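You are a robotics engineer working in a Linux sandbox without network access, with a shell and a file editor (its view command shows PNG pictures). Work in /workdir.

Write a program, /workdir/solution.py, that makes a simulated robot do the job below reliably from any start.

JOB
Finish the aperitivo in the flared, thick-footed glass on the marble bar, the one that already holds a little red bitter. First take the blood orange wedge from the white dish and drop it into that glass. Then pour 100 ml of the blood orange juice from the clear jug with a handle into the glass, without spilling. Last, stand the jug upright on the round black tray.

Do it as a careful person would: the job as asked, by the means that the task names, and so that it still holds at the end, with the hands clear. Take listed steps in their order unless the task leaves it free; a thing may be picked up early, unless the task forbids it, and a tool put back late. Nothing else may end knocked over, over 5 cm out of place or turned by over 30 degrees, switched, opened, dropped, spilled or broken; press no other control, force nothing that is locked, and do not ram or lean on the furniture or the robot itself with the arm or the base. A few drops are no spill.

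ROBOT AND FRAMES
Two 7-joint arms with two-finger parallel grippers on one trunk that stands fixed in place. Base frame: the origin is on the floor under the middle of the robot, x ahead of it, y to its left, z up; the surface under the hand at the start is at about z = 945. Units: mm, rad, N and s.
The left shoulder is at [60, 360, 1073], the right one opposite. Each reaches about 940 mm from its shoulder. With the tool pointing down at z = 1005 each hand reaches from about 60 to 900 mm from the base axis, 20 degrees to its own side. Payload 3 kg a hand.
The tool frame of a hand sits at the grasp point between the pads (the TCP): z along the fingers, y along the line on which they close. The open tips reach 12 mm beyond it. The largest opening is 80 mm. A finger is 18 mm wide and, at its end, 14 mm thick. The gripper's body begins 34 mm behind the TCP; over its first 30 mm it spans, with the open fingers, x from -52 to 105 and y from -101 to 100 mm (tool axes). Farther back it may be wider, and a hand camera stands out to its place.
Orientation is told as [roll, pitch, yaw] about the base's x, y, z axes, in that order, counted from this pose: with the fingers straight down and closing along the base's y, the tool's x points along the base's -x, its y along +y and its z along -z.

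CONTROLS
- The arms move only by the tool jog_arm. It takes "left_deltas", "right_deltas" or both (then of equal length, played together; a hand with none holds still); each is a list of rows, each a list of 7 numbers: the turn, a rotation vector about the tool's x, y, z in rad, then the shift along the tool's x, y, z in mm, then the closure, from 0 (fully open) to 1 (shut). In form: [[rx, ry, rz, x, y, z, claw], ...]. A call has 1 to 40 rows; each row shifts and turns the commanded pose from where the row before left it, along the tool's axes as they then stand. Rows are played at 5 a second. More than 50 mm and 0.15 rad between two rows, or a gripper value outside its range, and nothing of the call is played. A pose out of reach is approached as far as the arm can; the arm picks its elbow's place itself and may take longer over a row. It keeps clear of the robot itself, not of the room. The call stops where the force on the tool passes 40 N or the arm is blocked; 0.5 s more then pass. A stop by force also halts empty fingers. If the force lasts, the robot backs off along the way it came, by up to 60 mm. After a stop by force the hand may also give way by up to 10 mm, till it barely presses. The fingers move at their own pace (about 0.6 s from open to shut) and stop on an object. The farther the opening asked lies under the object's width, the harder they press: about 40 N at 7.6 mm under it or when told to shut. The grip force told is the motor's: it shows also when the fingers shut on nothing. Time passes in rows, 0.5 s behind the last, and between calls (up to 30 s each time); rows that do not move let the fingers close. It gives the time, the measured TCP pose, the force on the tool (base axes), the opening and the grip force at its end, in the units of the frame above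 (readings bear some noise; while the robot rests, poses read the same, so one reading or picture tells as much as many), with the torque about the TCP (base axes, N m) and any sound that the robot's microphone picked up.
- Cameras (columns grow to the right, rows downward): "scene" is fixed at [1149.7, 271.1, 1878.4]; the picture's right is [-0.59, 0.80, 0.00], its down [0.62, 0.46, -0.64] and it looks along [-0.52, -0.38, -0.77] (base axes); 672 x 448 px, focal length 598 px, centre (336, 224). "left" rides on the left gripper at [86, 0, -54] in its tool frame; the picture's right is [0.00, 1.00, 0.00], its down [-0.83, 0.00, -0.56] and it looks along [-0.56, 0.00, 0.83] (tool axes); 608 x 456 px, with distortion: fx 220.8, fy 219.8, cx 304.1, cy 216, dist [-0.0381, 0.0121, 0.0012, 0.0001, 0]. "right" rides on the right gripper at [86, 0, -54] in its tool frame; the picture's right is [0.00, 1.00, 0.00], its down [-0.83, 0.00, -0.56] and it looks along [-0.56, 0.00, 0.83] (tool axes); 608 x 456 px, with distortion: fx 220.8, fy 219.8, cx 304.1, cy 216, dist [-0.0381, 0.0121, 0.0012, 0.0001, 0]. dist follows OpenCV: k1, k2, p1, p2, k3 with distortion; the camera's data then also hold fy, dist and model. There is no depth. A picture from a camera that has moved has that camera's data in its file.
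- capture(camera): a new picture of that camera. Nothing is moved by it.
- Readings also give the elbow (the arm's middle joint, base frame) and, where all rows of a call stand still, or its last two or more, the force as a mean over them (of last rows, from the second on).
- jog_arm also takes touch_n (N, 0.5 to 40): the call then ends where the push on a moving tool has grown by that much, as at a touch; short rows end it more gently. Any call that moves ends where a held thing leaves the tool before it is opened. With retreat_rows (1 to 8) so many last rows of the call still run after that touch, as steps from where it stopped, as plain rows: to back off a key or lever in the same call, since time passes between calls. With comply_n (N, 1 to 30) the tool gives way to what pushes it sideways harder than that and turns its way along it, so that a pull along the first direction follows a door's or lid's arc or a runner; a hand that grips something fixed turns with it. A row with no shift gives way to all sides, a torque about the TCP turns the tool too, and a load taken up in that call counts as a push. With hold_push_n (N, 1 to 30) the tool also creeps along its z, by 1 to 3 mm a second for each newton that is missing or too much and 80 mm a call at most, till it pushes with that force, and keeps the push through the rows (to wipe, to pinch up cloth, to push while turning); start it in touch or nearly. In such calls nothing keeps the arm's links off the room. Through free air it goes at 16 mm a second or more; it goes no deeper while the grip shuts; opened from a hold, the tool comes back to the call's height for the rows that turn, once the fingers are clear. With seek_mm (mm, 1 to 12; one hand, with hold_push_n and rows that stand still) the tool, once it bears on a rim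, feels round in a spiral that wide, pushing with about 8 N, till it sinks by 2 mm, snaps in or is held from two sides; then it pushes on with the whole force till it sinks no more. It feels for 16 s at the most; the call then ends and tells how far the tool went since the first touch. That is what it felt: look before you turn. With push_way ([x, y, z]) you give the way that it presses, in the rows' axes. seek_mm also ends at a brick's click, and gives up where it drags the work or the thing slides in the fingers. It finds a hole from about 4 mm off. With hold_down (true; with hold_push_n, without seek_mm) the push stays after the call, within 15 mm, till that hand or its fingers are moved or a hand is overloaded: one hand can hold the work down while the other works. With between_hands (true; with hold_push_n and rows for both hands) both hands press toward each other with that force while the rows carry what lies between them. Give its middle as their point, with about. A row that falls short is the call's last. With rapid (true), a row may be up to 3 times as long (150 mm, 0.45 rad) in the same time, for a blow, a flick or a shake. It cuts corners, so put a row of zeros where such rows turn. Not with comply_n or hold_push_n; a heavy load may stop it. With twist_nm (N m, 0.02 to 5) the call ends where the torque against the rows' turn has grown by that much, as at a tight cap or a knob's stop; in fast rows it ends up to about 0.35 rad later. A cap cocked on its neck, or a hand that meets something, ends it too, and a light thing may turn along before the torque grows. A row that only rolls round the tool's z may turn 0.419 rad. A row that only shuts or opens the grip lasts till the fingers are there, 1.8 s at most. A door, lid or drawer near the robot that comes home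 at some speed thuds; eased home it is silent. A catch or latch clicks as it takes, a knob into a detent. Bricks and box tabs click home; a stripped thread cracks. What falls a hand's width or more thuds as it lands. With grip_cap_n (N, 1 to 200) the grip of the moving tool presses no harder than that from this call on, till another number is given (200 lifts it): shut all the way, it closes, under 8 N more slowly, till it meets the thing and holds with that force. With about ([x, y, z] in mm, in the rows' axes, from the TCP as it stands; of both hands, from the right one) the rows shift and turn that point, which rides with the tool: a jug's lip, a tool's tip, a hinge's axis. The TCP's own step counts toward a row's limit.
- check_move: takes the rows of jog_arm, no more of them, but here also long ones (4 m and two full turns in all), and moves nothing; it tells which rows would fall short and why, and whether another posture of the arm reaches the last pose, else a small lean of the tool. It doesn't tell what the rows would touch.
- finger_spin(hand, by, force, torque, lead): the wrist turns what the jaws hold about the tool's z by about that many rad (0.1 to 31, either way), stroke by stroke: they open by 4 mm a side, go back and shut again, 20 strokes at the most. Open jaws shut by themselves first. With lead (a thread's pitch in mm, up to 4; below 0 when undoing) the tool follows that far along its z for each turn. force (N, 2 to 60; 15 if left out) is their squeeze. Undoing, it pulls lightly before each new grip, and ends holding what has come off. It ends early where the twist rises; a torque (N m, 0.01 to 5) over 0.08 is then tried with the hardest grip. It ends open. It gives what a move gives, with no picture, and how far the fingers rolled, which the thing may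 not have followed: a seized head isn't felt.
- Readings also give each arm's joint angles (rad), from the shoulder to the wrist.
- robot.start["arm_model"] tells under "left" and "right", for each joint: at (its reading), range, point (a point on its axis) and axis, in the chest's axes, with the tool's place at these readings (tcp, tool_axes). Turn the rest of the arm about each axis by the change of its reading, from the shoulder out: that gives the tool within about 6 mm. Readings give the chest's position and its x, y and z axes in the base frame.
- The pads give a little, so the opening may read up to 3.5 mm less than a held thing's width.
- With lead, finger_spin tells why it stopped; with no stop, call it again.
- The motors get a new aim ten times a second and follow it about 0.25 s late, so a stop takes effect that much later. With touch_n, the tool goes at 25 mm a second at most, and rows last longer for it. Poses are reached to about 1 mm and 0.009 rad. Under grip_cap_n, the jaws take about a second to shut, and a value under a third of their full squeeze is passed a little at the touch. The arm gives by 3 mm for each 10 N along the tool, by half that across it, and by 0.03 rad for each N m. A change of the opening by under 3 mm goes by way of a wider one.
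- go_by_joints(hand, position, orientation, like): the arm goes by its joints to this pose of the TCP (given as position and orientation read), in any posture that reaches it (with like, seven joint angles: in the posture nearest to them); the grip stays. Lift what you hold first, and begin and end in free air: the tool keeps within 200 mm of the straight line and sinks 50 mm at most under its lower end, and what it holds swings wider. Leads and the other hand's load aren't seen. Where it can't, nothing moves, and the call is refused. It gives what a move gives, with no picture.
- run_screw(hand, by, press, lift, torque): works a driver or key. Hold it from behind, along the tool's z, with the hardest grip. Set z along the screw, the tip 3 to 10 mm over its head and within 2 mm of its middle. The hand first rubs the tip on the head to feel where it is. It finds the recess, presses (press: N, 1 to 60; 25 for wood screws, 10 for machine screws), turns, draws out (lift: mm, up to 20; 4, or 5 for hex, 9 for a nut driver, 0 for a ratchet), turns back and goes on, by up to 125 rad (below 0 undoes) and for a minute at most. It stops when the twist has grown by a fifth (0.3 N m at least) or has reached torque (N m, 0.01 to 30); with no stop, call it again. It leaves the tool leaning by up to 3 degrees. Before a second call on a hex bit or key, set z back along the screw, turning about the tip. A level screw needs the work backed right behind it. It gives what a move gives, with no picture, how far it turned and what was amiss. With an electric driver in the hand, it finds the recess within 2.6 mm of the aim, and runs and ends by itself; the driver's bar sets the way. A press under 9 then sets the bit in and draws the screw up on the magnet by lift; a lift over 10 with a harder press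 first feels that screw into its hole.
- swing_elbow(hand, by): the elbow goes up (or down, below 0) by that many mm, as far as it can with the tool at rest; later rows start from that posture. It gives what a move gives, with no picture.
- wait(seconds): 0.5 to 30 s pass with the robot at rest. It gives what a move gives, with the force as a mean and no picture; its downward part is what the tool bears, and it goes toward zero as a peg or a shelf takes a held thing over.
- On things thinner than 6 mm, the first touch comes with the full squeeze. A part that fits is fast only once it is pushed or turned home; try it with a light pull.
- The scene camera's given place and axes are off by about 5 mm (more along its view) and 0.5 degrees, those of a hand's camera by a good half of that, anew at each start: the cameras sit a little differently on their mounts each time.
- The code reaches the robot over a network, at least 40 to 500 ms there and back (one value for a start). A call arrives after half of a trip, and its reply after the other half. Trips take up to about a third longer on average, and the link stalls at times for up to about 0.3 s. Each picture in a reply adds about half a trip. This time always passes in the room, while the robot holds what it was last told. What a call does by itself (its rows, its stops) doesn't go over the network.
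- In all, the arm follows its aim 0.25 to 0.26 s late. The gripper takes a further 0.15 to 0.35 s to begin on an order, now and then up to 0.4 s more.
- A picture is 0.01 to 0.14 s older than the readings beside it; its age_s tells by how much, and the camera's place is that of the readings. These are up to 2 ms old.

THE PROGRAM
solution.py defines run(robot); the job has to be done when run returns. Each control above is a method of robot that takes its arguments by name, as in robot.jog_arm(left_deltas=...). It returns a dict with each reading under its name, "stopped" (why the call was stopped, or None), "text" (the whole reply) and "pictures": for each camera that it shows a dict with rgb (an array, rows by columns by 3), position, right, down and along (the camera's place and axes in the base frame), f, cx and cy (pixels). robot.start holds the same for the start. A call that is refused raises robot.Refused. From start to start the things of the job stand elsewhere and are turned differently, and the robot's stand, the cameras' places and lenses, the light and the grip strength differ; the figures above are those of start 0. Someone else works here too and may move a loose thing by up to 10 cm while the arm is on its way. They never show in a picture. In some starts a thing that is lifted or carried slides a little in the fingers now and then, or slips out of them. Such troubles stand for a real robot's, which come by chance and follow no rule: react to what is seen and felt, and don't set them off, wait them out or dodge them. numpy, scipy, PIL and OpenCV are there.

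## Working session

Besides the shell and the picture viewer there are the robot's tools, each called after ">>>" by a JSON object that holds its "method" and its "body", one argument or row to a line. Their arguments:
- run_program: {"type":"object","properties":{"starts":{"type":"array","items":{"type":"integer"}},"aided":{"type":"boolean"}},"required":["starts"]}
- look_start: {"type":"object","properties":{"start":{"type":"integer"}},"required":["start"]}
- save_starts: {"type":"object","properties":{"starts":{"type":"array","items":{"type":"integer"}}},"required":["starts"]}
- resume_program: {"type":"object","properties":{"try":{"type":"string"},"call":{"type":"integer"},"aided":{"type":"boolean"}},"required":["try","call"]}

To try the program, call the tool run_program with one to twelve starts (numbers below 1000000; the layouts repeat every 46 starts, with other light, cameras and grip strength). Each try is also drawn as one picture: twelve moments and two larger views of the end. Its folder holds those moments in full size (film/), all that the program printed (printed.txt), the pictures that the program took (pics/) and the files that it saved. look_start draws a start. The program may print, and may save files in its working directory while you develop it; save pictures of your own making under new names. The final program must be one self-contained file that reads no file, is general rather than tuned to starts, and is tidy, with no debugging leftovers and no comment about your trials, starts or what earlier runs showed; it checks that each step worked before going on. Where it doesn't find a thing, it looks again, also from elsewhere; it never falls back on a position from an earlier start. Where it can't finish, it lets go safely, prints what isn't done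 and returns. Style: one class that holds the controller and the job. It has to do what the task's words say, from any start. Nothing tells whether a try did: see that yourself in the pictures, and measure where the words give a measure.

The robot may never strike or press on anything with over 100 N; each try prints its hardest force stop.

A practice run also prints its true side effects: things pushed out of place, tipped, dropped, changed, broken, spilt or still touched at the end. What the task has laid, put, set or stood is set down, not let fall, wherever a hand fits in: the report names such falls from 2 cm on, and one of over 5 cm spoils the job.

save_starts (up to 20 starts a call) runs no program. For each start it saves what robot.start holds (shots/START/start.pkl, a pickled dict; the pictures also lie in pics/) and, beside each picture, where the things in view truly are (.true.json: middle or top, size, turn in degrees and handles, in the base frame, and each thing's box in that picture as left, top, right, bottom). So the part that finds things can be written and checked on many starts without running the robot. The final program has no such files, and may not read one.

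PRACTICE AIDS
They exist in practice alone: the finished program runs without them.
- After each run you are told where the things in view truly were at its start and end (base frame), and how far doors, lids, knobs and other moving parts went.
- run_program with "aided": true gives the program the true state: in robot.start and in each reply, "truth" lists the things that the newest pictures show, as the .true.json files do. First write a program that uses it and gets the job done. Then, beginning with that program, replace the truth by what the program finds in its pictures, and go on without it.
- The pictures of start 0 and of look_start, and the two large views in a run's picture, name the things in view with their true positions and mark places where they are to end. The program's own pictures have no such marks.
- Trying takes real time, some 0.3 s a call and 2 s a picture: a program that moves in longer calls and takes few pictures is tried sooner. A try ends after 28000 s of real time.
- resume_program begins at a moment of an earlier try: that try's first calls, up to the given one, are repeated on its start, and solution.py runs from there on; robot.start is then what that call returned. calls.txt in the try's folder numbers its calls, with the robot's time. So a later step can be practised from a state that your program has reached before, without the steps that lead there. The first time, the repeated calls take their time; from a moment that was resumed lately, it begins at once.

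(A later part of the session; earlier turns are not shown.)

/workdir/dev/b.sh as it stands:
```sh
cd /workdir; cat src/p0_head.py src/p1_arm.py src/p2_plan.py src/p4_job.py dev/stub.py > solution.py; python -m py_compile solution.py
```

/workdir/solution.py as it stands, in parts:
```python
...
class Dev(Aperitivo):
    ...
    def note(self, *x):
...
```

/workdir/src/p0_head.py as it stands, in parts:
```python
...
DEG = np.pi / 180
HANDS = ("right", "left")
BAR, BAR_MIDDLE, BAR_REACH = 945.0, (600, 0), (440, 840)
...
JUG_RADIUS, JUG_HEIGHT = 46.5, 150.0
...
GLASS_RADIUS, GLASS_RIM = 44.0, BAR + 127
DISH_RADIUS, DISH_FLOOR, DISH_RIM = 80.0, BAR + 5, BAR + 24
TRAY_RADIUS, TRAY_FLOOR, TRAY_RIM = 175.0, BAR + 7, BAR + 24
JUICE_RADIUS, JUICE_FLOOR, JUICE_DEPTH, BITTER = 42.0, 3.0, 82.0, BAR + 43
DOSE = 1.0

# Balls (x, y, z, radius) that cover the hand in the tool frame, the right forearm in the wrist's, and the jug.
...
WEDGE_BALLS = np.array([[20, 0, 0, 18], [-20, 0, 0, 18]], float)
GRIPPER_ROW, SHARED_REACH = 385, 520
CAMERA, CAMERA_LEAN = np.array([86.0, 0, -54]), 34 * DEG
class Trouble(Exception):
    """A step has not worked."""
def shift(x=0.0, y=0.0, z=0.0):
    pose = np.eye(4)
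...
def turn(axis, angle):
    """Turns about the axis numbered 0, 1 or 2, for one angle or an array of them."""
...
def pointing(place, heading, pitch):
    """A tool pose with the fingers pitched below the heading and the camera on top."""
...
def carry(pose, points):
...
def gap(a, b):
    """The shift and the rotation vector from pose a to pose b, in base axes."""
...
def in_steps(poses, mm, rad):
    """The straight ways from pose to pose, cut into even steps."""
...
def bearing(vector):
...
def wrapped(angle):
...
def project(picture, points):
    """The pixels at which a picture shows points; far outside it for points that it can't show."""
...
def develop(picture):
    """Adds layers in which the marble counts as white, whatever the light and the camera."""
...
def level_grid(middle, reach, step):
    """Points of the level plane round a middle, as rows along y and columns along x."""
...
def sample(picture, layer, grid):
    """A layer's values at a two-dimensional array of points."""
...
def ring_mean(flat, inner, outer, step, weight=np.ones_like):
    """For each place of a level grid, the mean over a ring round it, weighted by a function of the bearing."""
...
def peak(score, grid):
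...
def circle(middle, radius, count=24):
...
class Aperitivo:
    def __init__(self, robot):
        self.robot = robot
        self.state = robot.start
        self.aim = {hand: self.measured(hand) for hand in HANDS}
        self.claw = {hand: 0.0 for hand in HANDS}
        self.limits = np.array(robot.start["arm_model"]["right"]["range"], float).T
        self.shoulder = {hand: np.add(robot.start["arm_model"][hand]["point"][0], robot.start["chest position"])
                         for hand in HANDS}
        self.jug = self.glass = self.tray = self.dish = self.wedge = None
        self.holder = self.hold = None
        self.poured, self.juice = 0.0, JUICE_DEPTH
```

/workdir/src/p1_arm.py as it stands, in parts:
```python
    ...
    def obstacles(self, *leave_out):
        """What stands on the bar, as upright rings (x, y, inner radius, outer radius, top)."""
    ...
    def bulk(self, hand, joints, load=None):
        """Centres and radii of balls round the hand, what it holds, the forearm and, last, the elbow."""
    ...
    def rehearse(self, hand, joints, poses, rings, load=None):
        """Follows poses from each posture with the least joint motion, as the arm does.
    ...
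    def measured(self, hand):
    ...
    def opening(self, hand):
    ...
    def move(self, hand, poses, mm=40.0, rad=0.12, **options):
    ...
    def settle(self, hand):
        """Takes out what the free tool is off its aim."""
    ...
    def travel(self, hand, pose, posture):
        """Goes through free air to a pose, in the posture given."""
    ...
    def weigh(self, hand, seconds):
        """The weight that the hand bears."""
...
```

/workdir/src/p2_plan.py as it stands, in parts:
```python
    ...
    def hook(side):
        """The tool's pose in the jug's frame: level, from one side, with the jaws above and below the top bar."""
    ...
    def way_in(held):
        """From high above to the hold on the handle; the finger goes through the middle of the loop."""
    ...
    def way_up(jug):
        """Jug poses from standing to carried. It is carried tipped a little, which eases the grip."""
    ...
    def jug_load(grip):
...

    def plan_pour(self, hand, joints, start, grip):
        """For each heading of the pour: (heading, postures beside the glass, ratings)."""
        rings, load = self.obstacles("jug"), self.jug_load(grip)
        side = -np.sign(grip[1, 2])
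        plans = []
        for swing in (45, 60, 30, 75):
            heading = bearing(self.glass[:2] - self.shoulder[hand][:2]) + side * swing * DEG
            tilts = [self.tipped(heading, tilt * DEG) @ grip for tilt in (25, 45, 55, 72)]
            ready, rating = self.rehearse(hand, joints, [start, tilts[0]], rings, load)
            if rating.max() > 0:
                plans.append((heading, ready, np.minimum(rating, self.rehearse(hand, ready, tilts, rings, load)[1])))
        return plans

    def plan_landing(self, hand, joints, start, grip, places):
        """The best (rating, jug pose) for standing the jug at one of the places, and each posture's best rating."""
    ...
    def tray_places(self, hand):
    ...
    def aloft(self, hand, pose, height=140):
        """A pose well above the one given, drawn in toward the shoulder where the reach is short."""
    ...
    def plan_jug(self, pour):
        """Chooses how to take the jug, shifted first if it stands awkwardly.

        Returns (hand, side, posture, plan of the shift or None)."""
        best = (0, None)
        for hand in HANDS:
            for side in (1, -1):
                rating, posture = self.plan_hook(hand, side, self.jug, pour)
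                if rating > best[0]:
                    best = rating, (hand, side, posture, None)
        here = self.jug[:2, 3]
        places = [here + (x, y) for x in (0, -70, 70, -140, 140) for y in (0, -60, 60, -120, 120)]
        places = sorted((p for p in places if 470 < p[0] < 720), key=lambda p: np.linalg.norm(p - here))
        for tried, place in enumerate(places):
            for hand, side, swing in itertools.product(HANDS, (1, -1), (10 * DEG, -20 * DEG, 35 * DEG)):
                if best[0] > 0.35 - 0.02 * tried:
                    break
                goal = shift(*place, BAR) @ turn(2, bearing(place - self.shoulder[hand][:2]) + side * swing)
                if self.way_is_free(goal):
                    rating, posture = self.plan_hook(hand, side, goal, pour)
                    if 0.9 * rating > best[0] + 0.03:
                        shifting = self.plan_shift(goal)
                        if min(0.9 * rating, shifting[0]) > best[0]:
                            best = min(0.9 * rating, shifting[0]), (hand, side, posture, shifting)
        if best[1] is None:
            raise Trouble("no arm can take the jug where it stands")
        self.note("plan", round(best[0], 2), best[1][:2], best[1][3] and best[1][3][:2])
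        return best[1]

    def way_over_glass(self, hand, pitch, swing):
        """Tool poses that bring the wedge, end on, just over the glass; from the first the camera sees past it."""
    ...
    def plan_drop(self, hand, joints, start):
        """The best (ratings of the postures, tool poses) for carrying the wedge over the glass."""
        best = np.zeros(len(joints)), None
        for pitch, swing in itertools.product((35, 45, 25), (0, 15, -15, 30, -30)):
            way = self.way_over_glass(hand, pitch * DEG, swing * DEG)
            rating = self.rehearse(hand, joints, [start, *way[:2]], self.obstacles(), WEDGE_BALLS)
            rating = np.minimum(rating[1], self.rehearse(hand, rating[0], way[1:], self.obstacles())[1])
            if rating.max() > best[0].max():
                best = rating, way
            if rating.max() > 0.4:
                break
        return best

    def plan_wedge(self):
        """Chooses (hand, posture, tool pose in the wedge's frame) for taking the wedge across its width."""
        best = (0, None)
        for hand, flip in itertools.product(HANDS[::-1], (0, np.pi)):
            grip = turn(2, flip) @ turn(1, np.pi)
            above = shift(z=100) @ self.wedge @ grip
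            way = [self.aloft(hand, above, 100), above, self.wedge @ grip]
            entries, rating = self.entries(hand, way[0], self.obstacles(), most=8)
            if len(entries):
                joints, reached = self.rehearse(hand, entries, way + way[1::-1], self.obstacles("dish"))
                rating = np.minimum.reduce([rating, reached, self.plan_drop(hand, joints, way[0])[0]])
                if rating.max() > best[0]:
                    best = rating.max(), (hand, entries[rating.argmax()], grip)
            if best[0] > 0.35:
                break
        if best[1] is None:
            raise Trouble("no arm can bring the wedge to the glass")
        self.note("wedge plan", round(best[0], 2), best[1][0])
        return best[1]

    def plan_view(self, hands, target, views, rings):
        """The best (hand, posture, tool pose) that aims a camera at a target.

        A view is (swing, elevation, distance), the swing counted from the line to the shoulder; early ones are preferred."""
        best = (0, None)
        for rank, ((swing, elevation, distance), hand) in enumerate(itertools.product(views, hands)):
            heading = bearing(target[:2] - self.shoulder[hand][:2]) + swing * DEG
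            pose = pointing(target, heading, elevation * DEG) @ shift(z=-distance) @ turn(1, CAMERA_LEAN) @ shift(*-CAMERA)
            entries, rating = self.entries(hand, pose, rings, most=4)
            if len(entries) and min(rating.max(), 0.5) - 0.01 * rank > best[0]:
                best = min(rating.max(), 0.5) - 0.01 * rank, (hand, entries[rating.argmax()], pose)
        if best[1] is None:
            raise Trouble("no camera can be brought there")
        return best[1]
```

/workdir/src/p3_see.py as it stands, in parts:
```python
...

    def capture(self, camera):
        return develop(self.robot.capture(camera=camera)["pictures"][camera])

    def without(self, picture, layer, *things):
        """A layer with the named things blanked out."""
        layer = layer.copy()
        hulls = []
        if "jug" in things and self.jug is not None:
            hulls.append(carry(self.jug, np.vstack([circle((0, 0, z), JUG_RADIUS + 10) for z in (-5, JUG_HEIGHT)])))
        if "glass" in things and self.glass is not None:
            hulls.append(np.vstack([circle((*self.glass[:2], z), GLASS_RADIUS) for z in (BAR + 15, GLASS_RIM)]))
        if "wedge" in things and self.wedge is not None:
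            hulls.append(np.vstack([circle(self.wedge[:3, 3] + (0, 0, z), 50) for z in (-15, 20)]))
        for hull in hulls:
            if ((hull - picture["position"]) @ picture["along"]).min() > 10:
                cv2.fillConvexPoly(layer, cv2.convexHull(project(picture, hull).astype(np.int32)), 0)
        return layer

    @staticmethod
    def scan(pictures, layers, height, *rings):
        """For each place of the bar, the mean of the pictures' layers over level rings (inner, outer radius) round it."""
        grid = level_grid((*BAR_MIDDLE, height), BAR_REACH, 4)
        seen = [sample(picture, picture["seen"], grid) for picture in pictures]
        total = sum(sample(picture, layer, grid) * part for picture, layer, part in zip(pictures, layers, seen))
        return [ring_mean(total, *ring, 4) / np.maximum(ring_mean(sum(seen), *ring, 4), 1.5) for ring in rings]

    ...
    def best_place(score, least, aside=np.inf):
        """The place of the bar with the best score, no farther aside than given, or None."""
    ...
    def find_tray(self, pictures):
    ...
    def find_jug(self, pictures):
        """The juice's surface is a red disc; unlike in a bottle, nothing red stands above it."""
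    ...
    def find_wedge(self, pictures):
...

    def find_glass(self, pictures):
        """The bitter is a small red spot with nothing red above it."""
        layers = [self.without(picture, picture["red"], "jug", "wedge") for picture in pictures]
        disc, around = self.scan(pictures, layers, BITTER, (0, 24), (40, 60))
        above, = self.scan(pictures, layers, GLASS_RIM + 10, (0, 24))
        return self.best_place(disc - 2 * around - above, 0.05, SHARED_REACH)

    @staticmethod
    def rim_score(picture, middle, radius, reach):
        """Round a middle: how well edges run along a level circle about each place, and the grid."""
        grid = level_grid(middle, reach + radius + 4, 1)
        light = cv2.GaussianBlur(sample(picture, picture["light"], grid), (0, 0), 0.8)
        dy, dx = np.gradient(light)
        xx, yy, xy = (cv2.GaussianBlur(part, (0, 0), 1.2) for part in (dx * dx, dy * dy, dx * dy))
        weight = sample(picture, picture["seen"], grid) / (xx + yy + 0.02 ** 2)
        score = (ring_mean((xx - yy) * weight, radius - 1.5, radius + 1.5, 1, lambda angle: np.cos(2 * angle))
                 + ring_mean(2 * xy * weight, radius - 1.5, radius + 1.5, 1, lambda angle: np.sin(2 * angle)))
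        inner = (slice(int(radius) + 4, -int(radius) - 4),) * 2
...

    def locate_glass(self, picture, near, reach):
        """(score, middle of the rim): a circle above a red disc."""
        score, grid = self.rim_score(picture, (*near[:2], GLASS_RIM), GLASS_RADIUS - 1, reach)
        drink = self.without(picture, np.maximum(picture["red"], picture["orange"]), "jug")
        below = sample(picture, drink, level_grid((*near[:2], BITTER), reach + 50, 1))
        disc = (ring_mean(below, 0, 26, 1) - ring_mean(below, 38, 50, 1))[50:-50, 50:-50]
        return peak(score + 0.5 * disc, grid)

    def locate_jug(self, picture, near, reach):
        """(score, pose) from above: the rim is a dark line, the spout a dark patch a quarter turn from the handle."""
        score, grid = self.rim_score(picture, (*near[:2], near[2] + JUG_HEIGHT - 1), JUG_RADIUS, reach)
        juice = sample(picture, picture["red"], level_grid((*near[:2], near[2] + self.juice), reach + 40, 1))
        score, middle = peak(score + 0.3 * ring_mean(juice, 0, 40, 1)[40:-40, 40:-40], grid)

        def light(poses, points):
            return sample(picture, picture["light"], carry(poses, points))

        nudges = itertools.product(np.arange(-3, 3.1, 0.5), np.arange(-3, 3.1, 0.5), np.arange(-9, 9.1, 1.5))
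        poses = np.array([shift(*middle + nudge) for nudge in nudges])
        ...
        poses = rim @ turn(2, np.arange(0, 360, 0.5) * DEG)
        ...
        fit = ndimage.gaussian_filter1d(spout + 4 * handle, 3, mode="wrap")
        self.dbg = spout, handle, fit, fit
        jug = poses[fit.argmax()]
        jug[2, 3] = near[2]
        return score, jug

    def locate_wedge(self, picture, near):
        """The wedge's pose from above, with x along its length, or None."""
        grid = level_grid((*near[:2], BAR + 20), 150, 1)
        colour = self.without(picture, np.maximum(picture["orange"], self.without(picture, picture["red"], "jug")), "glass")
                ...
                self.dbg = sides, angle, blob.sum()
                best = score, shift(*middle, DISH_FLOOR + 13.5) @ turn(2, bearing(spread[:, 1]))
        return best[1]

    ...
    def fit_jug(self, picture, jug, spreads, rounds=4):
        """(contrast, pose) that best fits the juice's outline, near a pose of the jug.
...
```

```bash
cd /workdir; cp -r src src_aided; python - <<'E'
s=open('src/p3_see.py').read()
a=s.index('    def capture');b=s.index('    @staticmethod\n    def scan')
s=s[:a]+'''    def capture(self, camera):
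        if self.holder:
            self.jug = self.measured(self.holder) @ np.linalg.inv(self.hold)
        return develop(self.robot.capture(camera=camera)["pictures"][camera])

    def without(self, picture, layer, thing):
        """A layer with the jug or the glass blanked out."""
        if getattr(self, thing) is None:
            return layer
        if thing == "jug":
            hull = carry(self.jug, np.vstack([circle((0, 0, z), JUG_RADIUS + 8) for z in (-5, JUG_HEIGHT)]))
        else:
            hull = np.vstack([circle((*self.glass[:2], z), GLASS_RADIUS) for z in (BAR + 15, GLASS_RIM)])
        if ((hull - picture["position"]) @ picture["along"]).min() < 10:
            return layer
        return cv2.fillConvexPoly(layer.copy(), cv2.convexHull(project(picture, hull).astype(np.int32)), 0)

'''+s[b:]
s=s.replace("grid = level_grid((*BAR_MIDDLE, height), BAR_REACH, 4)\n        seen","grid = level_grid((*BAR_MIDDLE, height), BAR_REACH, 4)\n        seen")
a=s.index('    def find_glass');b=s.index('    @staticmethod\n    def rim_score')
s=s[:a]+'''    def find_glass(self, pictures):
        """The bitter is a small red spot with nothing red above it, and the last two pictures show a rim round it."""
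        layers = [self.without(picture, picture["red"], "jug") for picture in pictures]
        disc, around = self.scan(pictures, layers, BITTER, (0, 24), (40, 60))
        above, = self.scan(pictures, layers, GLASS_RIM + 10, (0, 24))
        spots, grid = disc - 2 * around - above, level_grid((*BAR_MIDDLE, BAR), BAR_REACH, 4)
        place = self.glass
        for _ in range(6):
            if place is not None:
                fits = [self.locate_glass(picture, place, 120 if place is self.glass else 50) for picture in pictures[-2:]]
                if any(fit is not None for fit in fits):
                    return np.mean([fit for fit in fits if fit is not None], 0)
                spots[np.linalg.norm(grid[..., :2] - place[:2], axis=2) < 50] = 0
            place = self.best_place(spots, 0.02, SHARED_REACH)
        return None

'''+s[b:]
a=s.index('    def locate_glass');b=s.index('    def locate_jug')
s=s[:a]+'''    def locate_glass(self, picture, near, reach):
        """The middle of the glass's rim, a circle above a red disc, or None."""
        picture = dict(picture, seen=self.without(picture, picture["seen"], "jug"))
        score, grid = self.rim_score(picture, (*near[:2], GLASS_RIM), GLASS_RADIUS - 1, reach)
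        drink = np.maximum(picture["red"], picture["orange"]) * picture["seen"]
        below = sample(picture, drink, level_grid((*near[:2], BITTER), reach + 50, 1))
        disc = (ring_mean(below, 0, 26, 1) - ring_mean(below, 38, 50, 1))[50:-50, 50:-50]
        score, middle = peak(score + 0.5 * disc, grid)
        self.dbg = score, middle
        return middle if score > 0.5 else None

'''+s[b:]
s=s.replace('"""(score, pose) from above: the rim is a dark line, the spout a dark patch a quarter turn from the handle."""','''"""The jug's pose from above, or None.

        The rim is a dark line, and the spout a dark patch a quarter turn from the faint handle."""''')
s=s.replace('''ring_mean(juice, 0, 40, 1)[40:-40, 40:-40], grid)
''','''ring_mean(juice, 0, 40, 1)[40:-40, 40:-40], grid)
        if score < 0.6:
            return None
''').replace("        return score, jug\n","        return jug\n").replace("self.dbg = spout, handle, fit, fit","self.dbg = score, fit.max()")
s=s.replace("best = score, shift(*middle, DISH_FLOOR + 13.5) @ turn(2, bearing(spread[:, 1]))","best = score, shift(*middle, self.floor_at(middle) + 13.5) @ turn(2, bearing(spread[:, 1]))")
s=s.replace('''        grid = level_grid((*near[:2], BAR + 20), 150, 1)''','''        grid = level_grid((*near[:2], BAR + 22), 150, 1)''')
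s=s.replace('''    def locate_wedge(self''','''    def floor_at(self, place):
        """The height of what a thing at this place stands on."""
        for middle, radius, floor in ((self.dish, DISH_RADIUS - 15, DISH_FLOOR), (self.tray, TRAY_RADIUS - 15, TRAY_FLOOR)):
            if middle is not None and np.linalg.norm(middle[:2] - place[:2]) < radius:
                return floor
        return BAR

    def peel_in_glass(self, picture):
        grid = level_grid((*self.glass[:2], BITTER + 35), GLASS_RADIUS, 1)
        inside = np.linalg.norm(grid[..., :2] - self.glass[:2], axis=2) < GLASS_RADIUS - 2
        self.dbg = sample(picture, picture["orange"], grid)[inside].sum()
        return sample(picture, picture["orange"], grid)[inside].sum() > 40

    def locate_wedge(self''')
open('src/p3_see.py','w').write(s)

s=open('src/p0_head.py').read()
s=s.replace("TRAY_FLOOR, TRAY_RIM = 175.0, BAR + 7,","TRAY_FLOOR, TRAY_RIM = 175.0, BAR + 5,")
s=s.replace('''        self.holder = self.hold = None
''','''        self.holder = self.hold = self.hold_when_taken = self.full = None
        self.way_back = {hand: [] for hand in HANDS}
        self.attempt = 0
''').replace("DOSE = 1.0\n","\n# 100 ml of juice weigh this much. In the full jug it reaches the lip at BRIM degrees; each further one pours PER_DEGREE.\nDOSE, BRIM, PER_DEGREE = 1.0, 57.2, 0.165\n")
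open('src/p0_head.py','w').write(s)

s=open('src/p2_plan.py').read()
s=s.replace('''        self.note("plan", round(best[0], 2), best[1][:2], best[1][3] and best[1][3][:2])\n''','        self.dbg = best[0]\n').replace('''        self.note("wedge plan", round(best[0], 2), best[1][0])\n''','        self.dbg = best[0]\n')
s=s.replace("ready, rating = self.rehearse(hand, joints, [start, tilts[0]], rings, load)","ready, rating = self.rehearse(hand, joints, self.way_across(start, tilts[0]), rings, load)")
s=s.replace('''    def plan_pour(self''','''    @staticmethod
    def way_across(start, goal):
        """Tool poses that carry the jug to its place beside the glass, high enough to pass over the glass."""
        high = shift(z=85) @ goal
        return [start, shift(z=high[2, 3] - start[2, 3]) @ start, high, goal]

    def plan_pour(self''')
s=s.replace('''        for pitch, swing in itertools.product((35, 45, 25), (0, 15, -15, 30, -30)):
            way = self.way_over_glass(hand, pitch * DEG, swing * DEG)
            rating = self.rehearse(hand, joints, [start, *way[:2]], self.obstacles(), WEDGE_BALLS)
            rating = np.minimum(rating[1], self.rehearse(hand, rating[0], way[1:], self.obstacles())[1])
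''','''        for pitch, swing in itertools.product((35, 45, 25), (0, 15, -15, 30, -30, 45, -45)):
            way = self.way_over_glass(hand, pitch * DEG, swing * DEG)
            over, rating = self.rehearse(hand, joints, [start, *way[:2]], self.obstacles(), WEDGE_BALLS)
            rating = np.minimum(rating, self.rehearse(hand, over, way[1:], self.obstacles())[1])
            # A wedge that fell into the jug could not be had back.
            path = np.array(in_steps([start, *way], 15, np.pi))[:, :2, 3]
            rating *= np.interp(np.linalg.norm(path - self.jug[:2, 3], axis=1).min(), (40, 85), (0.4, 1))
''')
a=s.index('    def plan_view')
s=s[:a]+'''    def plan_view(self, hands, target, views, rings, screens=()):
        """The best (hand, posture, tool pose) that aims a camera at a target, past points that would hide it.

        A view is (swing, elevation, distance), the swing counted from the line to the shoulder; early ones are preferred."""
        best = (0, None)
        for rank, ((swing, elevation, distance), hand) in enumerate(itertools.product(views, hands)):
            heading = bearing(target[:2] - self.shoulder[hand][:2]) + swing * DEG
            camera = pointing(target, heading, elevation * DEG) @ shift(z=-distance)
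            pose = camera @ turn(1, CAMERA_LEAN) @ shift(*-CAMERA)
            entries, rating = self.entries(hand, pose, rings, most=4)
            if len(entries) and rating.max() > 0:
                aside = np.linalg.norm(np.cross(np.reshape(screens, (-1, 3)) - target, camera[:3, 2]), axis=1)
                worth = min(rating.max(), 0.5) * 0.98 ** rank * np.interp(aside.min(initial=99), (30, 90), (0.3, 1))
                if worth > best[0]:
                    best = worth, (hand, entries[rating.argmax()], pose)
        if best[1] is None:
            raise Trouble("no camera can be brought there")
        self.dbg = best[0]
        return best[1]
'''
open('src/p2_plan.py','w').write(s)
E
cat > src/p4_job.py <<'E'

    # ------------------------------------------------------------------ looking

    def park(self, hand):
        """Takes an empty hand up and then to its own side, where its camera overlooks the bar."""
        pose = shift(350, np.sign(self.shoulder[hand][1]) * 450, 1400) @ turn(1, np.pi)
        if np.linalg.norm(gap(self.aim[hand], pose)[0]) < 10:
            return
        if self.aim[hand][2, 3] < BAR + 230:
            self.jog(hand, [shift(z=BAR + 240 - self.aim[hand][2, 3]) @ self.aim[hand]])
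        self.travel(hand, pose, np.array([-0.3, -0.6, 0, 1.75, 0, 2.0, -0.3]))
        if self.claw[hand]:
            self.grip(hand, 80)

    def view(self, hands, target, views, rings=None, screens=()):
        """Brings a camera to bear on a target; returns its hand."""
        hand, posture, pose = self.plan_view(hands, np.asarray(target, float), views,
                                             self.obstacles() if rings is None else rings, screens)
        self.travel(hand, pose, posture)
        return hand

    def watch(self, target, poses):
        """Brings the free hand's camera to bear on a target, clear of the other arm as it goes through poses."""
        hand, other = self.holder, HANDS[self.holder == "right"]
        joints = [self.joints(hand)[None]]
        for leg in zip([self.aim[hand], *poses], poses):
            joints.append(self.rehearse(hand, joints[-1], leg, [])[0])
        centres, radii = self.bulk(hand, np.vstack(joints), self.jug_load(self.hold))
        rings = [np.c_[balls[:, :2], 0 * radii, radii + 25, balls[:, 2] + radii + 25] for balls in centres]
        outward = -np.sign(self.shoulder[other][1])
        views = [(outward * swing, elevation, distance) for elevation, distance in ((55, 270), (60, 350), (75, 350), (50, 420))
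                 for swing in (45, 60, 30, 15, 0)]
        screens = carry(poses[-1] @ np.linalg.inv(self.hold), [(0, 0, z) for z in (50, 100, 150)])
        return self.view([other], target, views, np.vstack([self.obstacles("jug"), *rings]), screens)

    def survey(self):
        """Finds the things on the bar. While one is missing, the hands look again from elsewhere."""
        for hand in HANDS:
            self.park(hand)
        pictures = [self.capture(camera) for camera in ("scene", *HANDS)]
        for x, y in ((660, 120), (560, 330), (760, -40)):
            for hand in HANDS:
                self.view([hand], (x, np.sign(self.shoulder[hand][1]) * y, BAR), [(0, up, 470) for up in (85, 75, 65)])
                pictures.append(self.capture(hand))
                self.park(hand)
            tray, jug = self.find_tray(pictures), self.find_jug(pictures)
            if tray is None or jug is None:
                continue
            self.tray = tray
            self.jug = shift(*jug[:2], self.floor_at(jug))
            glass = self.find_glass(pictures)
            if glass is not None:
                self.glass = glass
                return pictures
        raise Trouble("the tray, the jug or the glass is not to be seen")

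    def see_glass(self, camera):
        """Updates the glass's place; tells whether the picture shows it."""
        glass = self.locate_glass(self.capture(camera), self.glass, 120)
        if glass is not None:
            self.glass = glass
        return glass is not None

    def see_jug(self):
        """Measures the jug from above from opposite sides, which cancels the camera's errors, till two views agree."""
        hands, last = HANDS, None
        for swings in ((60, 45, 20, 0), (-120, -90, -60, -30, 0)) * 3:
            views = [(swing, elevation, 200) for elevation in (90, 80) for swing in swings]
            hands = [self.view(hands, self.jug[:3, 3] + (0, 0, JUG_HEIGHT), views)]
            jug = self.locate_jug(self.capture(hands[0]), self.jug[:3, 3], 130)
            if jug is None:
                continue
            if last is not None:
                way, spin = gap(last, jug)
                if np.linalg.norm(way) < 12 and abs(spin[2]) < 5 * DEG:
                    self.jug = shift(*way / 2) @ last @ turn(2, spin[2] / 2)
                    return self.park(hands[0])
            last = jug if np.linalg.norm(gap(self.jug, jug)[0]) < 25 else None
            self.jug = jug
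        raise Trouble("the jug is not to be made out from above")

    def see_tray(self, cameras):
        """Updates the tray's place from its rim; tells whether the pictures show it."""
        fits = [self.rim_score(self.capture(camera), (*self.tray[:2], TRAY_RIM), TRAY_RADIUS - 3, 120) for camera in cameras]
        score, tray = peak(sum(ndimage.maximum_filter(score, 9) + 0.1 * score for score, _ in fits), fits[0][1])
        self.dbg = score, tray, [peak(*fit) for fit in fits]
        if score > 0.45:
            self.tray = tray
        return score > 0.45

    def see_hold(self):
        """Updates how the jug hangs in the fingers; returns by how many degrees it has sagged since it was taken."""
        hold, as_seen = self.hold_when_taken
        unmoved = self.measured(self.holder) @ np.linalg.inv(as_seen)
        contrast, jug = self.fit_jug(self.capture(self.holder), unmoved, [0, 0, 0, 0.06, 0.09, 0])
        if contrast > 0.06:
            self.hold = np.linalg.inv(jug) @ unmoved @ hold
        return Rotation.from_matrix((hold @ np.linalg.inv(self.hold))[:3, :3]).as_rotvec()[1] / DEG

    # ------------------------------------------------------------------ the wedge

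    def take_wedge(self):
        hand, posture, grip = self.plan_wedge()
        self.grip(hand, 58)
        self.travel(hand, self.aloft(hand, shift(z=100) @ self.wedge @ grip, 100), posture)
        for height in (100, 35):
            aimed = self.wedge
            self.move(hand, [shift(z=height) @ aimed @ grip], mm=20)
            picture = self.capture(hand)
            score, dish = peak(*self.rim_score(picture, (*self.dish[:2], DISH_RIM), DISH_RADIUS, 40))
            if score > 0.5:
                self.dish = dish
            wedge = self.locate_wedge(picture, aimed[:3, 3])
            if wedge is None or np.linalg.norm(gap(aimed, wedge)[0]) > 0.3 * height:
                raise Trouble("the wedge is no longer where it was")
            self.wedge = wedge @ turn(2, np.pi * (wedge[:3, 0] @ aimed[:3, 0] < 0))
        pick = self.wedge @ grip
        self.move(hand, [shift(z=30) @ pick])
        self.settle(hand)
        if self.jog(hand, [pick], mm=3, touch_n=3):
            if self.aim[hand][2, 3] > pick[2, 3] + 18:
                raise Trouble("the fingers met something above the wedge")
            self.move(hand, [shift(z=1.5) @ self.aim[hand]])
        pick = self.aim[hand]
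        self.way_back[hand] = [self.aloft(hand, shift(z=100) @ pick, 100), shift(z=100) @ pick, shift(z=20) @ pick, pick]
        self.grip(hand, 0, 20)
        self.move(hand, [shift(z=30) @ pick], mm=10)
        self.check_wedge(hand)
        self.move(hand, self.way_back[hand][1::-1], mm=20)
        return hand

    def check_wedge(self, hand):
        if not 12 < self.opening(hand) < 48:
            raise Trouble("the wedge is not in the fingers")

    def wedge_is_in_glass(self):
        for swing in (0, 50, -50):
            hand = self.view(HANDS[::-1], self.glass, [(swing, 80, 200), (swing / 2, 70, 200), (0, 60, 200)])
            found = self.see_glass(hand) and self.peel_in_glass(self.capture(hand))
            self.park(hand)
            if found:
                return True
        return False

    def garnish(self):
        pictures = self.survey()
        place = self.find_wedge(pictures)
        wedges = [self.locate_wedge(picture, place) for picture in pictures[-2:] if place is not None]
        wedges = [wedge for wedge in wedges if wedge is not None and np.linalg.norm(wedge[:2, 3] - place[:2]) < 30]
        if place is None or (self.dish is not None and not wedges):
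            if self.wedge_is_in_glass():
                return
            raise Trouble("the wedge is not to be seen")
        if self.dish is None:
            self.dish = place
        self.wedge = shift(*place[:2], self.floor_at(place) + 13.5) @ turn(2, bearing(wedges[-1][:2, 0]) if wedges else 0)
        hand = self.take_wedge()
        way = self.plan_drop(hand, self.joints(hand)[None], self.aim[hand])[1]
        if way is None:
            raise Trouble("the glass is out of reach")
        planned = self.glass
        for k, pose in enumerate(way):
            for _ in range(3):
                aimed = self.glass
                self.move(hand, [shift(*(aimed - planned)[:2]) @ pose], mm=20, rad=0.08)
                self.check_wedge(hand)
                if k < 2 and not self.see_glass(hand):
                    raise Trouble("the glass is no longer where it was")
                if np.linalg.norm(self.glass - aimed) < 15:
                    break
        self.grip(hand, 50)
        self.way_back[hand] = []
        self.move(hand, [shift(z=40) @ self.aim[hand]], mm=20)
        self.grip(hand, 80)
        dropped_in = self.peel_in_glass(self.capture(hand))
        self.move(hand, [shift(*(self.glass - planned)[:2]) @ way[0]])
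        self.park(hand)
        if not dropped_in and not self.wedge_is_in_glass():
            raise Trouble("the wedge has not landed in the glass")

    # ------------------------------------------------------------------ the jug

    def shift_jug(self, plan):
        """Carries the jug by its rim to where its handle can be taken."""
        _, hand, posture, way = plan
        self.grip(hand, 40)
        self.travel(hand, way[0], posture)
        self.move(hand, [way[1]], mm=25)
        score, rim = peak(*self.rim_score(self.capture(hand), self.jug[:3, 3] + (0, 0, JUG_HEIGHT - 1), JUG_RADIUS, 30))
        if score < 0.35 or np.linalg.norm(rim[:2] - self.jug[:2, 3]) > 12:
            raise Trouble("the jug is no longer where it was")
        self.move(hand, [way[2]], mm=10, touch_n=6)
        self.grip(hand, 0)
        if not 1 < self.opening(hand) < 9:
            raise Trouble("the jug's rim is not in the fingers")
        self.move(hand, [way[3]], mm=4)
        try:
            self.move(hand, way[4:-3], mm=12, rad=0.1)
        finally:
            self.jog(hand, [shift(z=way[-3][2, 3] - 3 - self.aim[hand][2, 3]) @ self.aim[hand]], mm=3, touch_n=7)
            self.jug = self.aim[hand] @ np.linalg.inv(way[2]) @ self.jug
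            self.jug = shift(*self.jug[:2, 3], BAR) @ turn(2, bearing(self.jug[:2, 0]))
        self.grip(hand, 40)
        self.move(hand, [way[-2]], mm=15)
        self.move(hand, [way[-1]])
        self.park(hand)

    def take_jug(self, pour):
        """Hooks a finger through the handle, grips its top bar and lifts the jug."""
        for _ in range(4):
            self.see_jug()
            hand, side, posture, shifting = self.plan_jug(pour)
            if not shifting:
                break
            self.shift_jug(shifting)
        else:
            raise Trouble("the jug can't be brought to where its handle is in reach")
        grip = self.hook(side)
        way = self.way_in(self.jug @ grip)
        self.grip(hand, 38)
        self.travel(hand, way[0], posture)
        self.move(hand, way[1:2], mm=10, touch_n=8)
        self.settle(hand)
        contrast, jug = self.fit_jug(self.capture(hand), self.jug, [6, 6, 3, 0, 0, 0], 3)
        if contrast < 0.09 or np.linalg.norm(gap(jug, self.jug)[0][:2]) > 12:
            raise Trouble("the jug is no longer where it was")
        aside = shift((0, -3, 3)[self.attempt % 3])
        self.move(hand, [way[1] @ aside, way[2] @ aside], mm=10, touch_n=4)
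        self.jog(hand, way[3:], mm=2, touch_n=3)
        self.grip(hand, 0)
        if not 9 < self.opening(hand) < 16:
            raise Trouble("the handle is not in the fingers")
        tool = self.measured(hand)
        as_seen = self.fit_jug(self.capture(hand), self.jug, [2, 2, 2, 0, 0, 0], 3)[1]
        self.holder, self.hold = hand, np.linalg.inv(self.jug) @ tool
        self.hold_when_taken = self.hold, np.linalg.inv(as_seen) @ tool
        up = [pose @ self.hold for pose in self.way_up(self.jug)]
        self.way_back[hand] = [shift(z=20) @ up[0], shift(z=-5) @ up[0]]
        self.move(hand, [shift(z=15) @ up[0]], mm=4)
        if self.weigh(hand, 1) < 4:
            raise Trouble("the jug has not come up")
        self.way_back[hand] = [shift(z=85) @ up[2], up[2], up[1], *self.way_back[hand]]
        self.move(hand, up[1:], mm=10, rad=0.05)
        self.see_hold()

    @staticmethod
    def outflow(tilts, brim):
        """The weight of juice that runs over the lip during rows at these tilts, if it is level with it at brim."""
        run, tilt = 0.0, tilts[0]
        for aim in np.interp(np.arange(0, len(tilts), 0.1), np.arange(len(tilts)), tilts):
            tilt += 0.2 * (aim - tilt)
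            run += 0.016 * max(PER_DEGREE * (tilt - brim) - run, 0) ** 2
        return run

    @staticmethod
    def dash(top, rows):
        """Tilts, in degrees, for one brisk and even run of juice, cut off sharply: a trickle would cling to the jug."""
        start = top - 0.32 * rows
        return np.r_[np.linspace(47, start, 7)[1:], np.linspace(start, top, rows + 1)[1:], np.linspace(top, 47, 6)[1:]]

    def tip(self, heading, tilts, mm=40, rad=0.12):
        self.move(self.holder, [self.tipped(heading, tilt * DEG) @ self.hold for tilt in tilts], mm, rad)

    def weigh_jug(self):
        """The mean of a long reading, since a millilitre weighs far less than the sensor's noise."""
        self.weigh(self.holder, 0.5)
        return np.mean([self.weigh(self.holder, 25) for _ in range(2)])

    def dose(self, heading, other):
        """Pours in dashes and weighs the jug after each, which also tells at what tilt the next begins to run."""
        weight = self.weigh_jug()
        self.full = self.full or weight
        self.poured = self.full - weight
        brim = BRIM + self.poured / PER_DEGREE
        for count in range(6):
            missing = DOSE - self.poured
            if missing < 0.07:
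                return
            sag, aimed = self.see_hold(), self.glass
            if self.see_glass(other) and np.linalg.norm(self.glass - aimed) > 20:
                raise Trouble("the glass has been moved")
            # Sag beyond the usual is larger than it looks, because the handle also slides.
            unseen = 0.6 * max(sag - 2.5, 0)
            amount = missing - 0.01 if count and missing < 0.75 else min(0.48, 0.6 * missing)
            rows = max(4, round((amount - 0.07) / 0.05))
            top = brentq(lambda top: self.outflow(self.dash(top, rows), brim - unseen) - amount, brim - 10, brim + 20)
            tilts = self.dash(top, rows)
            self.tip(heading, [47], 12, 0.04)
            self.tip(heading, tilts)
            run = self.full - self.weigh_jug() - self.poured
            self.poured += run
            self.juice = JUICE_DEPTH - 18 * self.poured
            brim = brentq(lambda brim: self.outflow(tilts, brim) - max(run, 0.01), 30, top) + unseen + run / PER_DEGREE
            self.dbg = dict(sag=sag, amount=amount, rows=rows, top=top, run=run, brim=brim - run / PER_DEGREE)
            print(f"{100 * self.poured / DOSE:.0f} ml are poured.")
        if DOSE - self.poured > 0.1:
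            raise Trouble("too little juice has run")

    def pour(self):
        if self.attempt:
            self.survey()
        self.take_jug(True)
        hand = self.holder
        plans = self.plan_pour(hand, self.joints(hand)[None], self.aim[hand], self.hold)
        if not plans:
            raise Trouble("the glass is out of reach")
        heading = max(plans, key=lambda plan: plan[2].max())[0]
        tilts = [self.tipped(heading, tilt * DEG) @ self.hold for tilt in (25, 70, 46)]
        self.move(hand, self.way_across(self.aim[hand], tilts[0])[1:3], mm=14, rad=0.06)
        planned = self.glass
        other = self.watch(self.glass, tilts)
        if not self.see_glass(other):
            raise Trouble("the glass is no longer where it was")
        if np.linalg.norm(self.glass - planned) > 30:
            raise Trouble("the glass has been moved")
        try:
            self.see_hold()
            self.tip(heading, [25], 14, 0.06)
            self.see_glass(other)
            self.tip(heading, [35, 47], 12, 0.04)
            self.dose(heading, other)
        finally:
            self.jog(hand, [self.tipped(heading, 25 * DEG) @ self.hold], 12, 0.05)
        self.park(other)

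    def stand_on_tray(self):
        hand, other = self.holder, HANDS[self.holder == "right"]
        for _ in range(4):
            if not self.see_tray(("scene", *HANDS)):
                self.watch(self.tray, [self.aim[hand]])
                seen = self.see_tray(("scene", *HANDS))
                self.park(other)
                if not seen:
                    raise Trouble("the tray is no longer where it was")
            self.see_hold()
            planned = self.tray
            (_, jug), _ = self.plan_landing(hand, self.joints(hand)[None], self.aim[hand], self.hold, self.tray_places(hand))
            if jug is None:
                raise Trouble("the tray is out of reach")
            tipped, upright, _ = self.way_up(jug)[::-1]
            self.move(hand, [tipped @ self.hold, upright @ self.hold], mm=14, rad=0.06)
            self.see_hold()
            if self.see_tray(("scene", *HANDS)) and np.linalg.norm((self.tray - planned)[:2]) < 25:
                self.move(hand, [shift(z=30) @ jug @ self.hold], mm=8)
                touched = self.jog(hand, [shift(z=-10) @ jug @ self.hold], mm=2, touch_n=6)
                self.dbg = touched, (self.aim[hand] - jug @ self.hold)[2, 3]
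                if touched and (self.aim[hand] - jug @ self.hold)[2, 3] < 13:
                    break
            self.move(hand, [upright @ self.hold, tipped @ self.hold], mm=10, rad=0.05)
        else:
            raise Trouble("the jug finds no footing on the tray")
        self.move(hand, [shift(z=-2) @ self.aim[hand]])
        self.grip(hand, 38)
        self.jug, self.holder, self.way_back[hand] = jug, None, []
        way = self.way_in(self.aim[hand])[::-1]
        self.move(hand, way[1:3], mm=10)
        self.move(hand, way[3:])
        self.park(hand)

    def jug_is_on_tray(self):
        """The survey finds the juice's surface only at the height that it has in the upright jug."""
        self.survey()
        return np.linalg.norm(self.jug[:2, 3] - self.tray[:2]) < TRAY_RADIUS - JUG_RADIUS - 10

    def shelve(self):
        if not self.holder:
            if self.jug_is_on_tray():
                return
            self.take_jug(False)
        self.stand_on_tray()
        if not self.jug_is_on_tray():
            raise Trouble("the jug does not stand on the tray")

    # ------------------------------------------------------------------ the job

    def let_go(self):
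        """Sets what is held back where it was taken, and takes both hands clear."""
        for hand in sorted(HANDS, key=lambda hand: bool(self.way_back[hand])):
            way = self.way_back[hand]
            if way and self.opening(hand) > 5:
                self.move(hand, [shift(z=max(0, way[0][2, 3] - self.aim[hand][2, 3])) @ self.aim[hand], *way[:-1]], 14, 0.06)
                self.jog(hand, way[-1:], mm=2, touch_n=5)
            if self.claw[hand] == 1:
                self.grip(hand, min(self.opening(hand) + 26, 80))
            if hand == self.holder:
                self.jug, self.holder = self.aim[hand] @ np.linalg.inv(self.hold), None
                self.move(hand, [self.aim[hand] @ shift(6)])
            self.way_back[hand] = []
            if self.aim[hand][2, 3] < BAR + 200:
                self.jog(hand, [self.aim[hand] @ shift(z=-55)], mm=10, touch_n=10)
            self.park(hand)

    def carry_out(self, step):
        """Tries a step a few times, each time from a safe state; tells whether it is done."""
        for self.attempt in range(5):
            try:
                step()
                return True
            except Trouble as trouble:
                print(f"Set back: {trouble}.")
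            try:
                self.let_go()
            except Trouble as trouble:
                print(f"The hands can't get clear: {trouble}.")
                break
        return False

    def work(self):
        steps = {"the wedge into the glass": self.garnish, "100 ml of juice into the glass": self.pour,
                 "the jug onto the tray": self.shelve}
        for name, step in list(steps.items()):
            if not self.carry_out(step):
                print("Not done:", "; ".join(steps) + ".")
                return
            del steps[name]
        print("The aperitivo is finished.")


def run(robot):
    Aperitivo(robot).work()
E
cat > dev/stub.py <<'E'


import pickle, time, functools
def _fmt(v):
    if isinstance(v, np.ndarray):
        if v.shape == (4, 4): return '<%s %.1f>' % (np.round(v[:3, 3], 1), bearing(v[:2, 0]) / DEG)
        return str(np.round(v, 1)) if v.size < 8 else '..'
    if isinstance(v, (float, np.floating)): return '%.2f' % v
    if isinstance(v, (tuple, list)): return '(' + ', '.join(_fmt(x) for x in v[:6]) + ')'
    if isinstance(v, dict): return '..' if 'rgb' in v else ' '.join(k + '=' + _fmt(x) for k, x in v.items())
    return str(v)[:70]
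class Dev(Aperitivo):
    count = 0
    known = {}
    def __init__(self, robot):
        Aperitivo.__init__(self, robot)
        for name in ('find_tray', 'find_jug', 'find_wedge', 'find_glass', 'locate_glass', 'locate_jug', 'locate_wedge', 'peel_in_glass', 'fit_jug', 'see_tray', 'see_hold',
                     'plan_jug', 'plan_wedge', 'watch', 'weigh_jug', 'stand_on_tray', 'let_go', 'check_wedge', 'take_jug', 'shift_jug'):
            setattr(self, name, self.wrap(name, getattr(self, name)))
    def wrap(self, name, f):
        def g(*a, **k):
            if name == 'see_hold' and isinstance(getattr(self, 'dbg', None), dict): print('   dash', _fmt(self.dbg))
            self.dbg = Aperitivo.dbg = None; del self.dbg
            r = f(*a, **k)
            extra = self.opening(a[0]) if name == 'check_wedge' else self.opening(self.holder) if self.holder else ''
            print('%.0f #%d' % (self.state['time'], self.count), name, _fmt(r), '|', _fmt(self.dbg), extra)
            return r
        return g
    def dose(self, *a):
        Aperitivo.dose(self, *a); print('   dash', _fmt(self.dbg)); self.dbg = None
    def jog(self, hand, poses, *a, **k):
        stop = Aperitivo.jog(self, hand, poses, *a, **k)
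        if stop: print('%.0f' % self.state['time'], 'STOP', hand, stop[:90], _fmt(self.aim[hand]), 'goal', _fmt(poses[-1]))
        if self.state.get('sound'): print('   sound', self.state['sound'])
        return stop
    def capture(self, c):
        if self.holder: self.jug = self.measured(self.holder) @ np.linalg.inv(self.hold)
        o = self.robot.capture(camera=c); self.count += 1
        t = o.get('truth')
        if t:
            if isinstance(t, dict): t = t.get('things', t)
            for k in t: self.known[k['name']] = k
        pickle.dump(dict(pic=o['pictures'][c], truth=dict(self.known), state={k: v for k, v in self.state.items() if k not in ('pictures', 'text', 'truth')},
                         me={k: getattr(self, k) for k in ('jug', 'glass', 'tray', 'dish', 'wedge', 'holder', 'hold', 'hold_when_taken', 'juice')}, hold=self.hold, holder=self.holder), open(f'c{self.count:02d}_{c}.pkl', 'wb'))
        if c == self.holder and t and 'juice jug' in self.known:
            j = self.known['juice jug']; want = self.jug
            print('     truth off', np.round(want[:3,:3].T @ (np.array(j['centre']) - carry(want, [[-22.5, 0, 75]])[0])).astype(int), 'tilt', round(j['tilt'] - np.degrees(np.arccos(min(1, want[2, 2]))),1), 'yaw', round(wrapped(j['yaw'] * DEG - bearing(want[:2, 0])) / DEG))
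        return develop(o['pictures'][c])


def run(robot):
    Dev(robot).work()
E
echo 'cd /workdir; cat src/p0_head.py src/p1_arm.py src/p2_plan.py src/p3_see.py src/p4_job.py dev/stub.py > solution.py; python -m py_compile solution.py; date' > dev/b.sh; sh dev/b.sh; cat dev/t_plan.py dev/t5.py
```

```text
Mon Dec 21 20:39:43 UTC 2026
import sys,time
src=''.join(open('/workdir/src/'+f).read() for f in('p0_head.py','p1_arm.py','p2_plan.py'))
exec(src)
from tr import *
np.set_printoptions(precision=2,suppress=True,linewidth=200)
class Rb: pass
def mk(s):
    r=Rb();r.start=start(s);a=Aperitivo(r);t=truth(s);j=t['juice jug']
    a.jug=shift(*j['centre'][:2],BAR)@turn(2,j['yaw']*DEG)@shift(24.5)
    a.glass=np.array(t['rocks glass']['centre']);a.tray=np.array(t['round tray']['centre']);a.dish=np.array(t['blood orange wedge']['centre'])-[17,0,0]
    a.note=lambda *x:print(*x,end=' ')
    return a
if __name__=='__main__':
  for s in range(int(sys.argv[1]),46,2):
    a=mk(s);t0=time.time();print(s,end=' ')
    try:
        w=truth(s)['blood orange wedge'];a.plan_wedge(shift(*w['centre'][:2],DISH_FLOOR+13.5)@turn(2,w['yaw']*DEG));p=a.plan_jug(True)
    except Trouble as e: print(e,end=' ')
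    print('%.1fs'%(time.time()-t0),flush=True)
from t_plan import *
for s in range(int(sys.argv[1]),46,2):
    a=mk(s);t0=time.time();print(s,end=' ')
    w=truth(s)['blood orange wedge'];a.wedge=shift(*w['centre'][:2],DISH_FLOOR+13.5)@turn(2,w['yaw']*DEG)
    for h in HANDS: a.state[h+'_joint angles']=[-0.3, -0.6, 0, 1.75, 0, 2.0, -0.3]
    try:
        a.plan_wedge();p=a.plan_jug(True)
        h,q,P=a.plan_view(HANDS,a.jug[:3,3]+[0,0,150],[(0,90,200),(0,80,200)],a.obstacles());print(h,P[:3,3],P[:3,2],end=' ')
    except Trouble as e: print(e,end=' ')
    print('%.1fs'%(time.time()-t0),flush=True)
```

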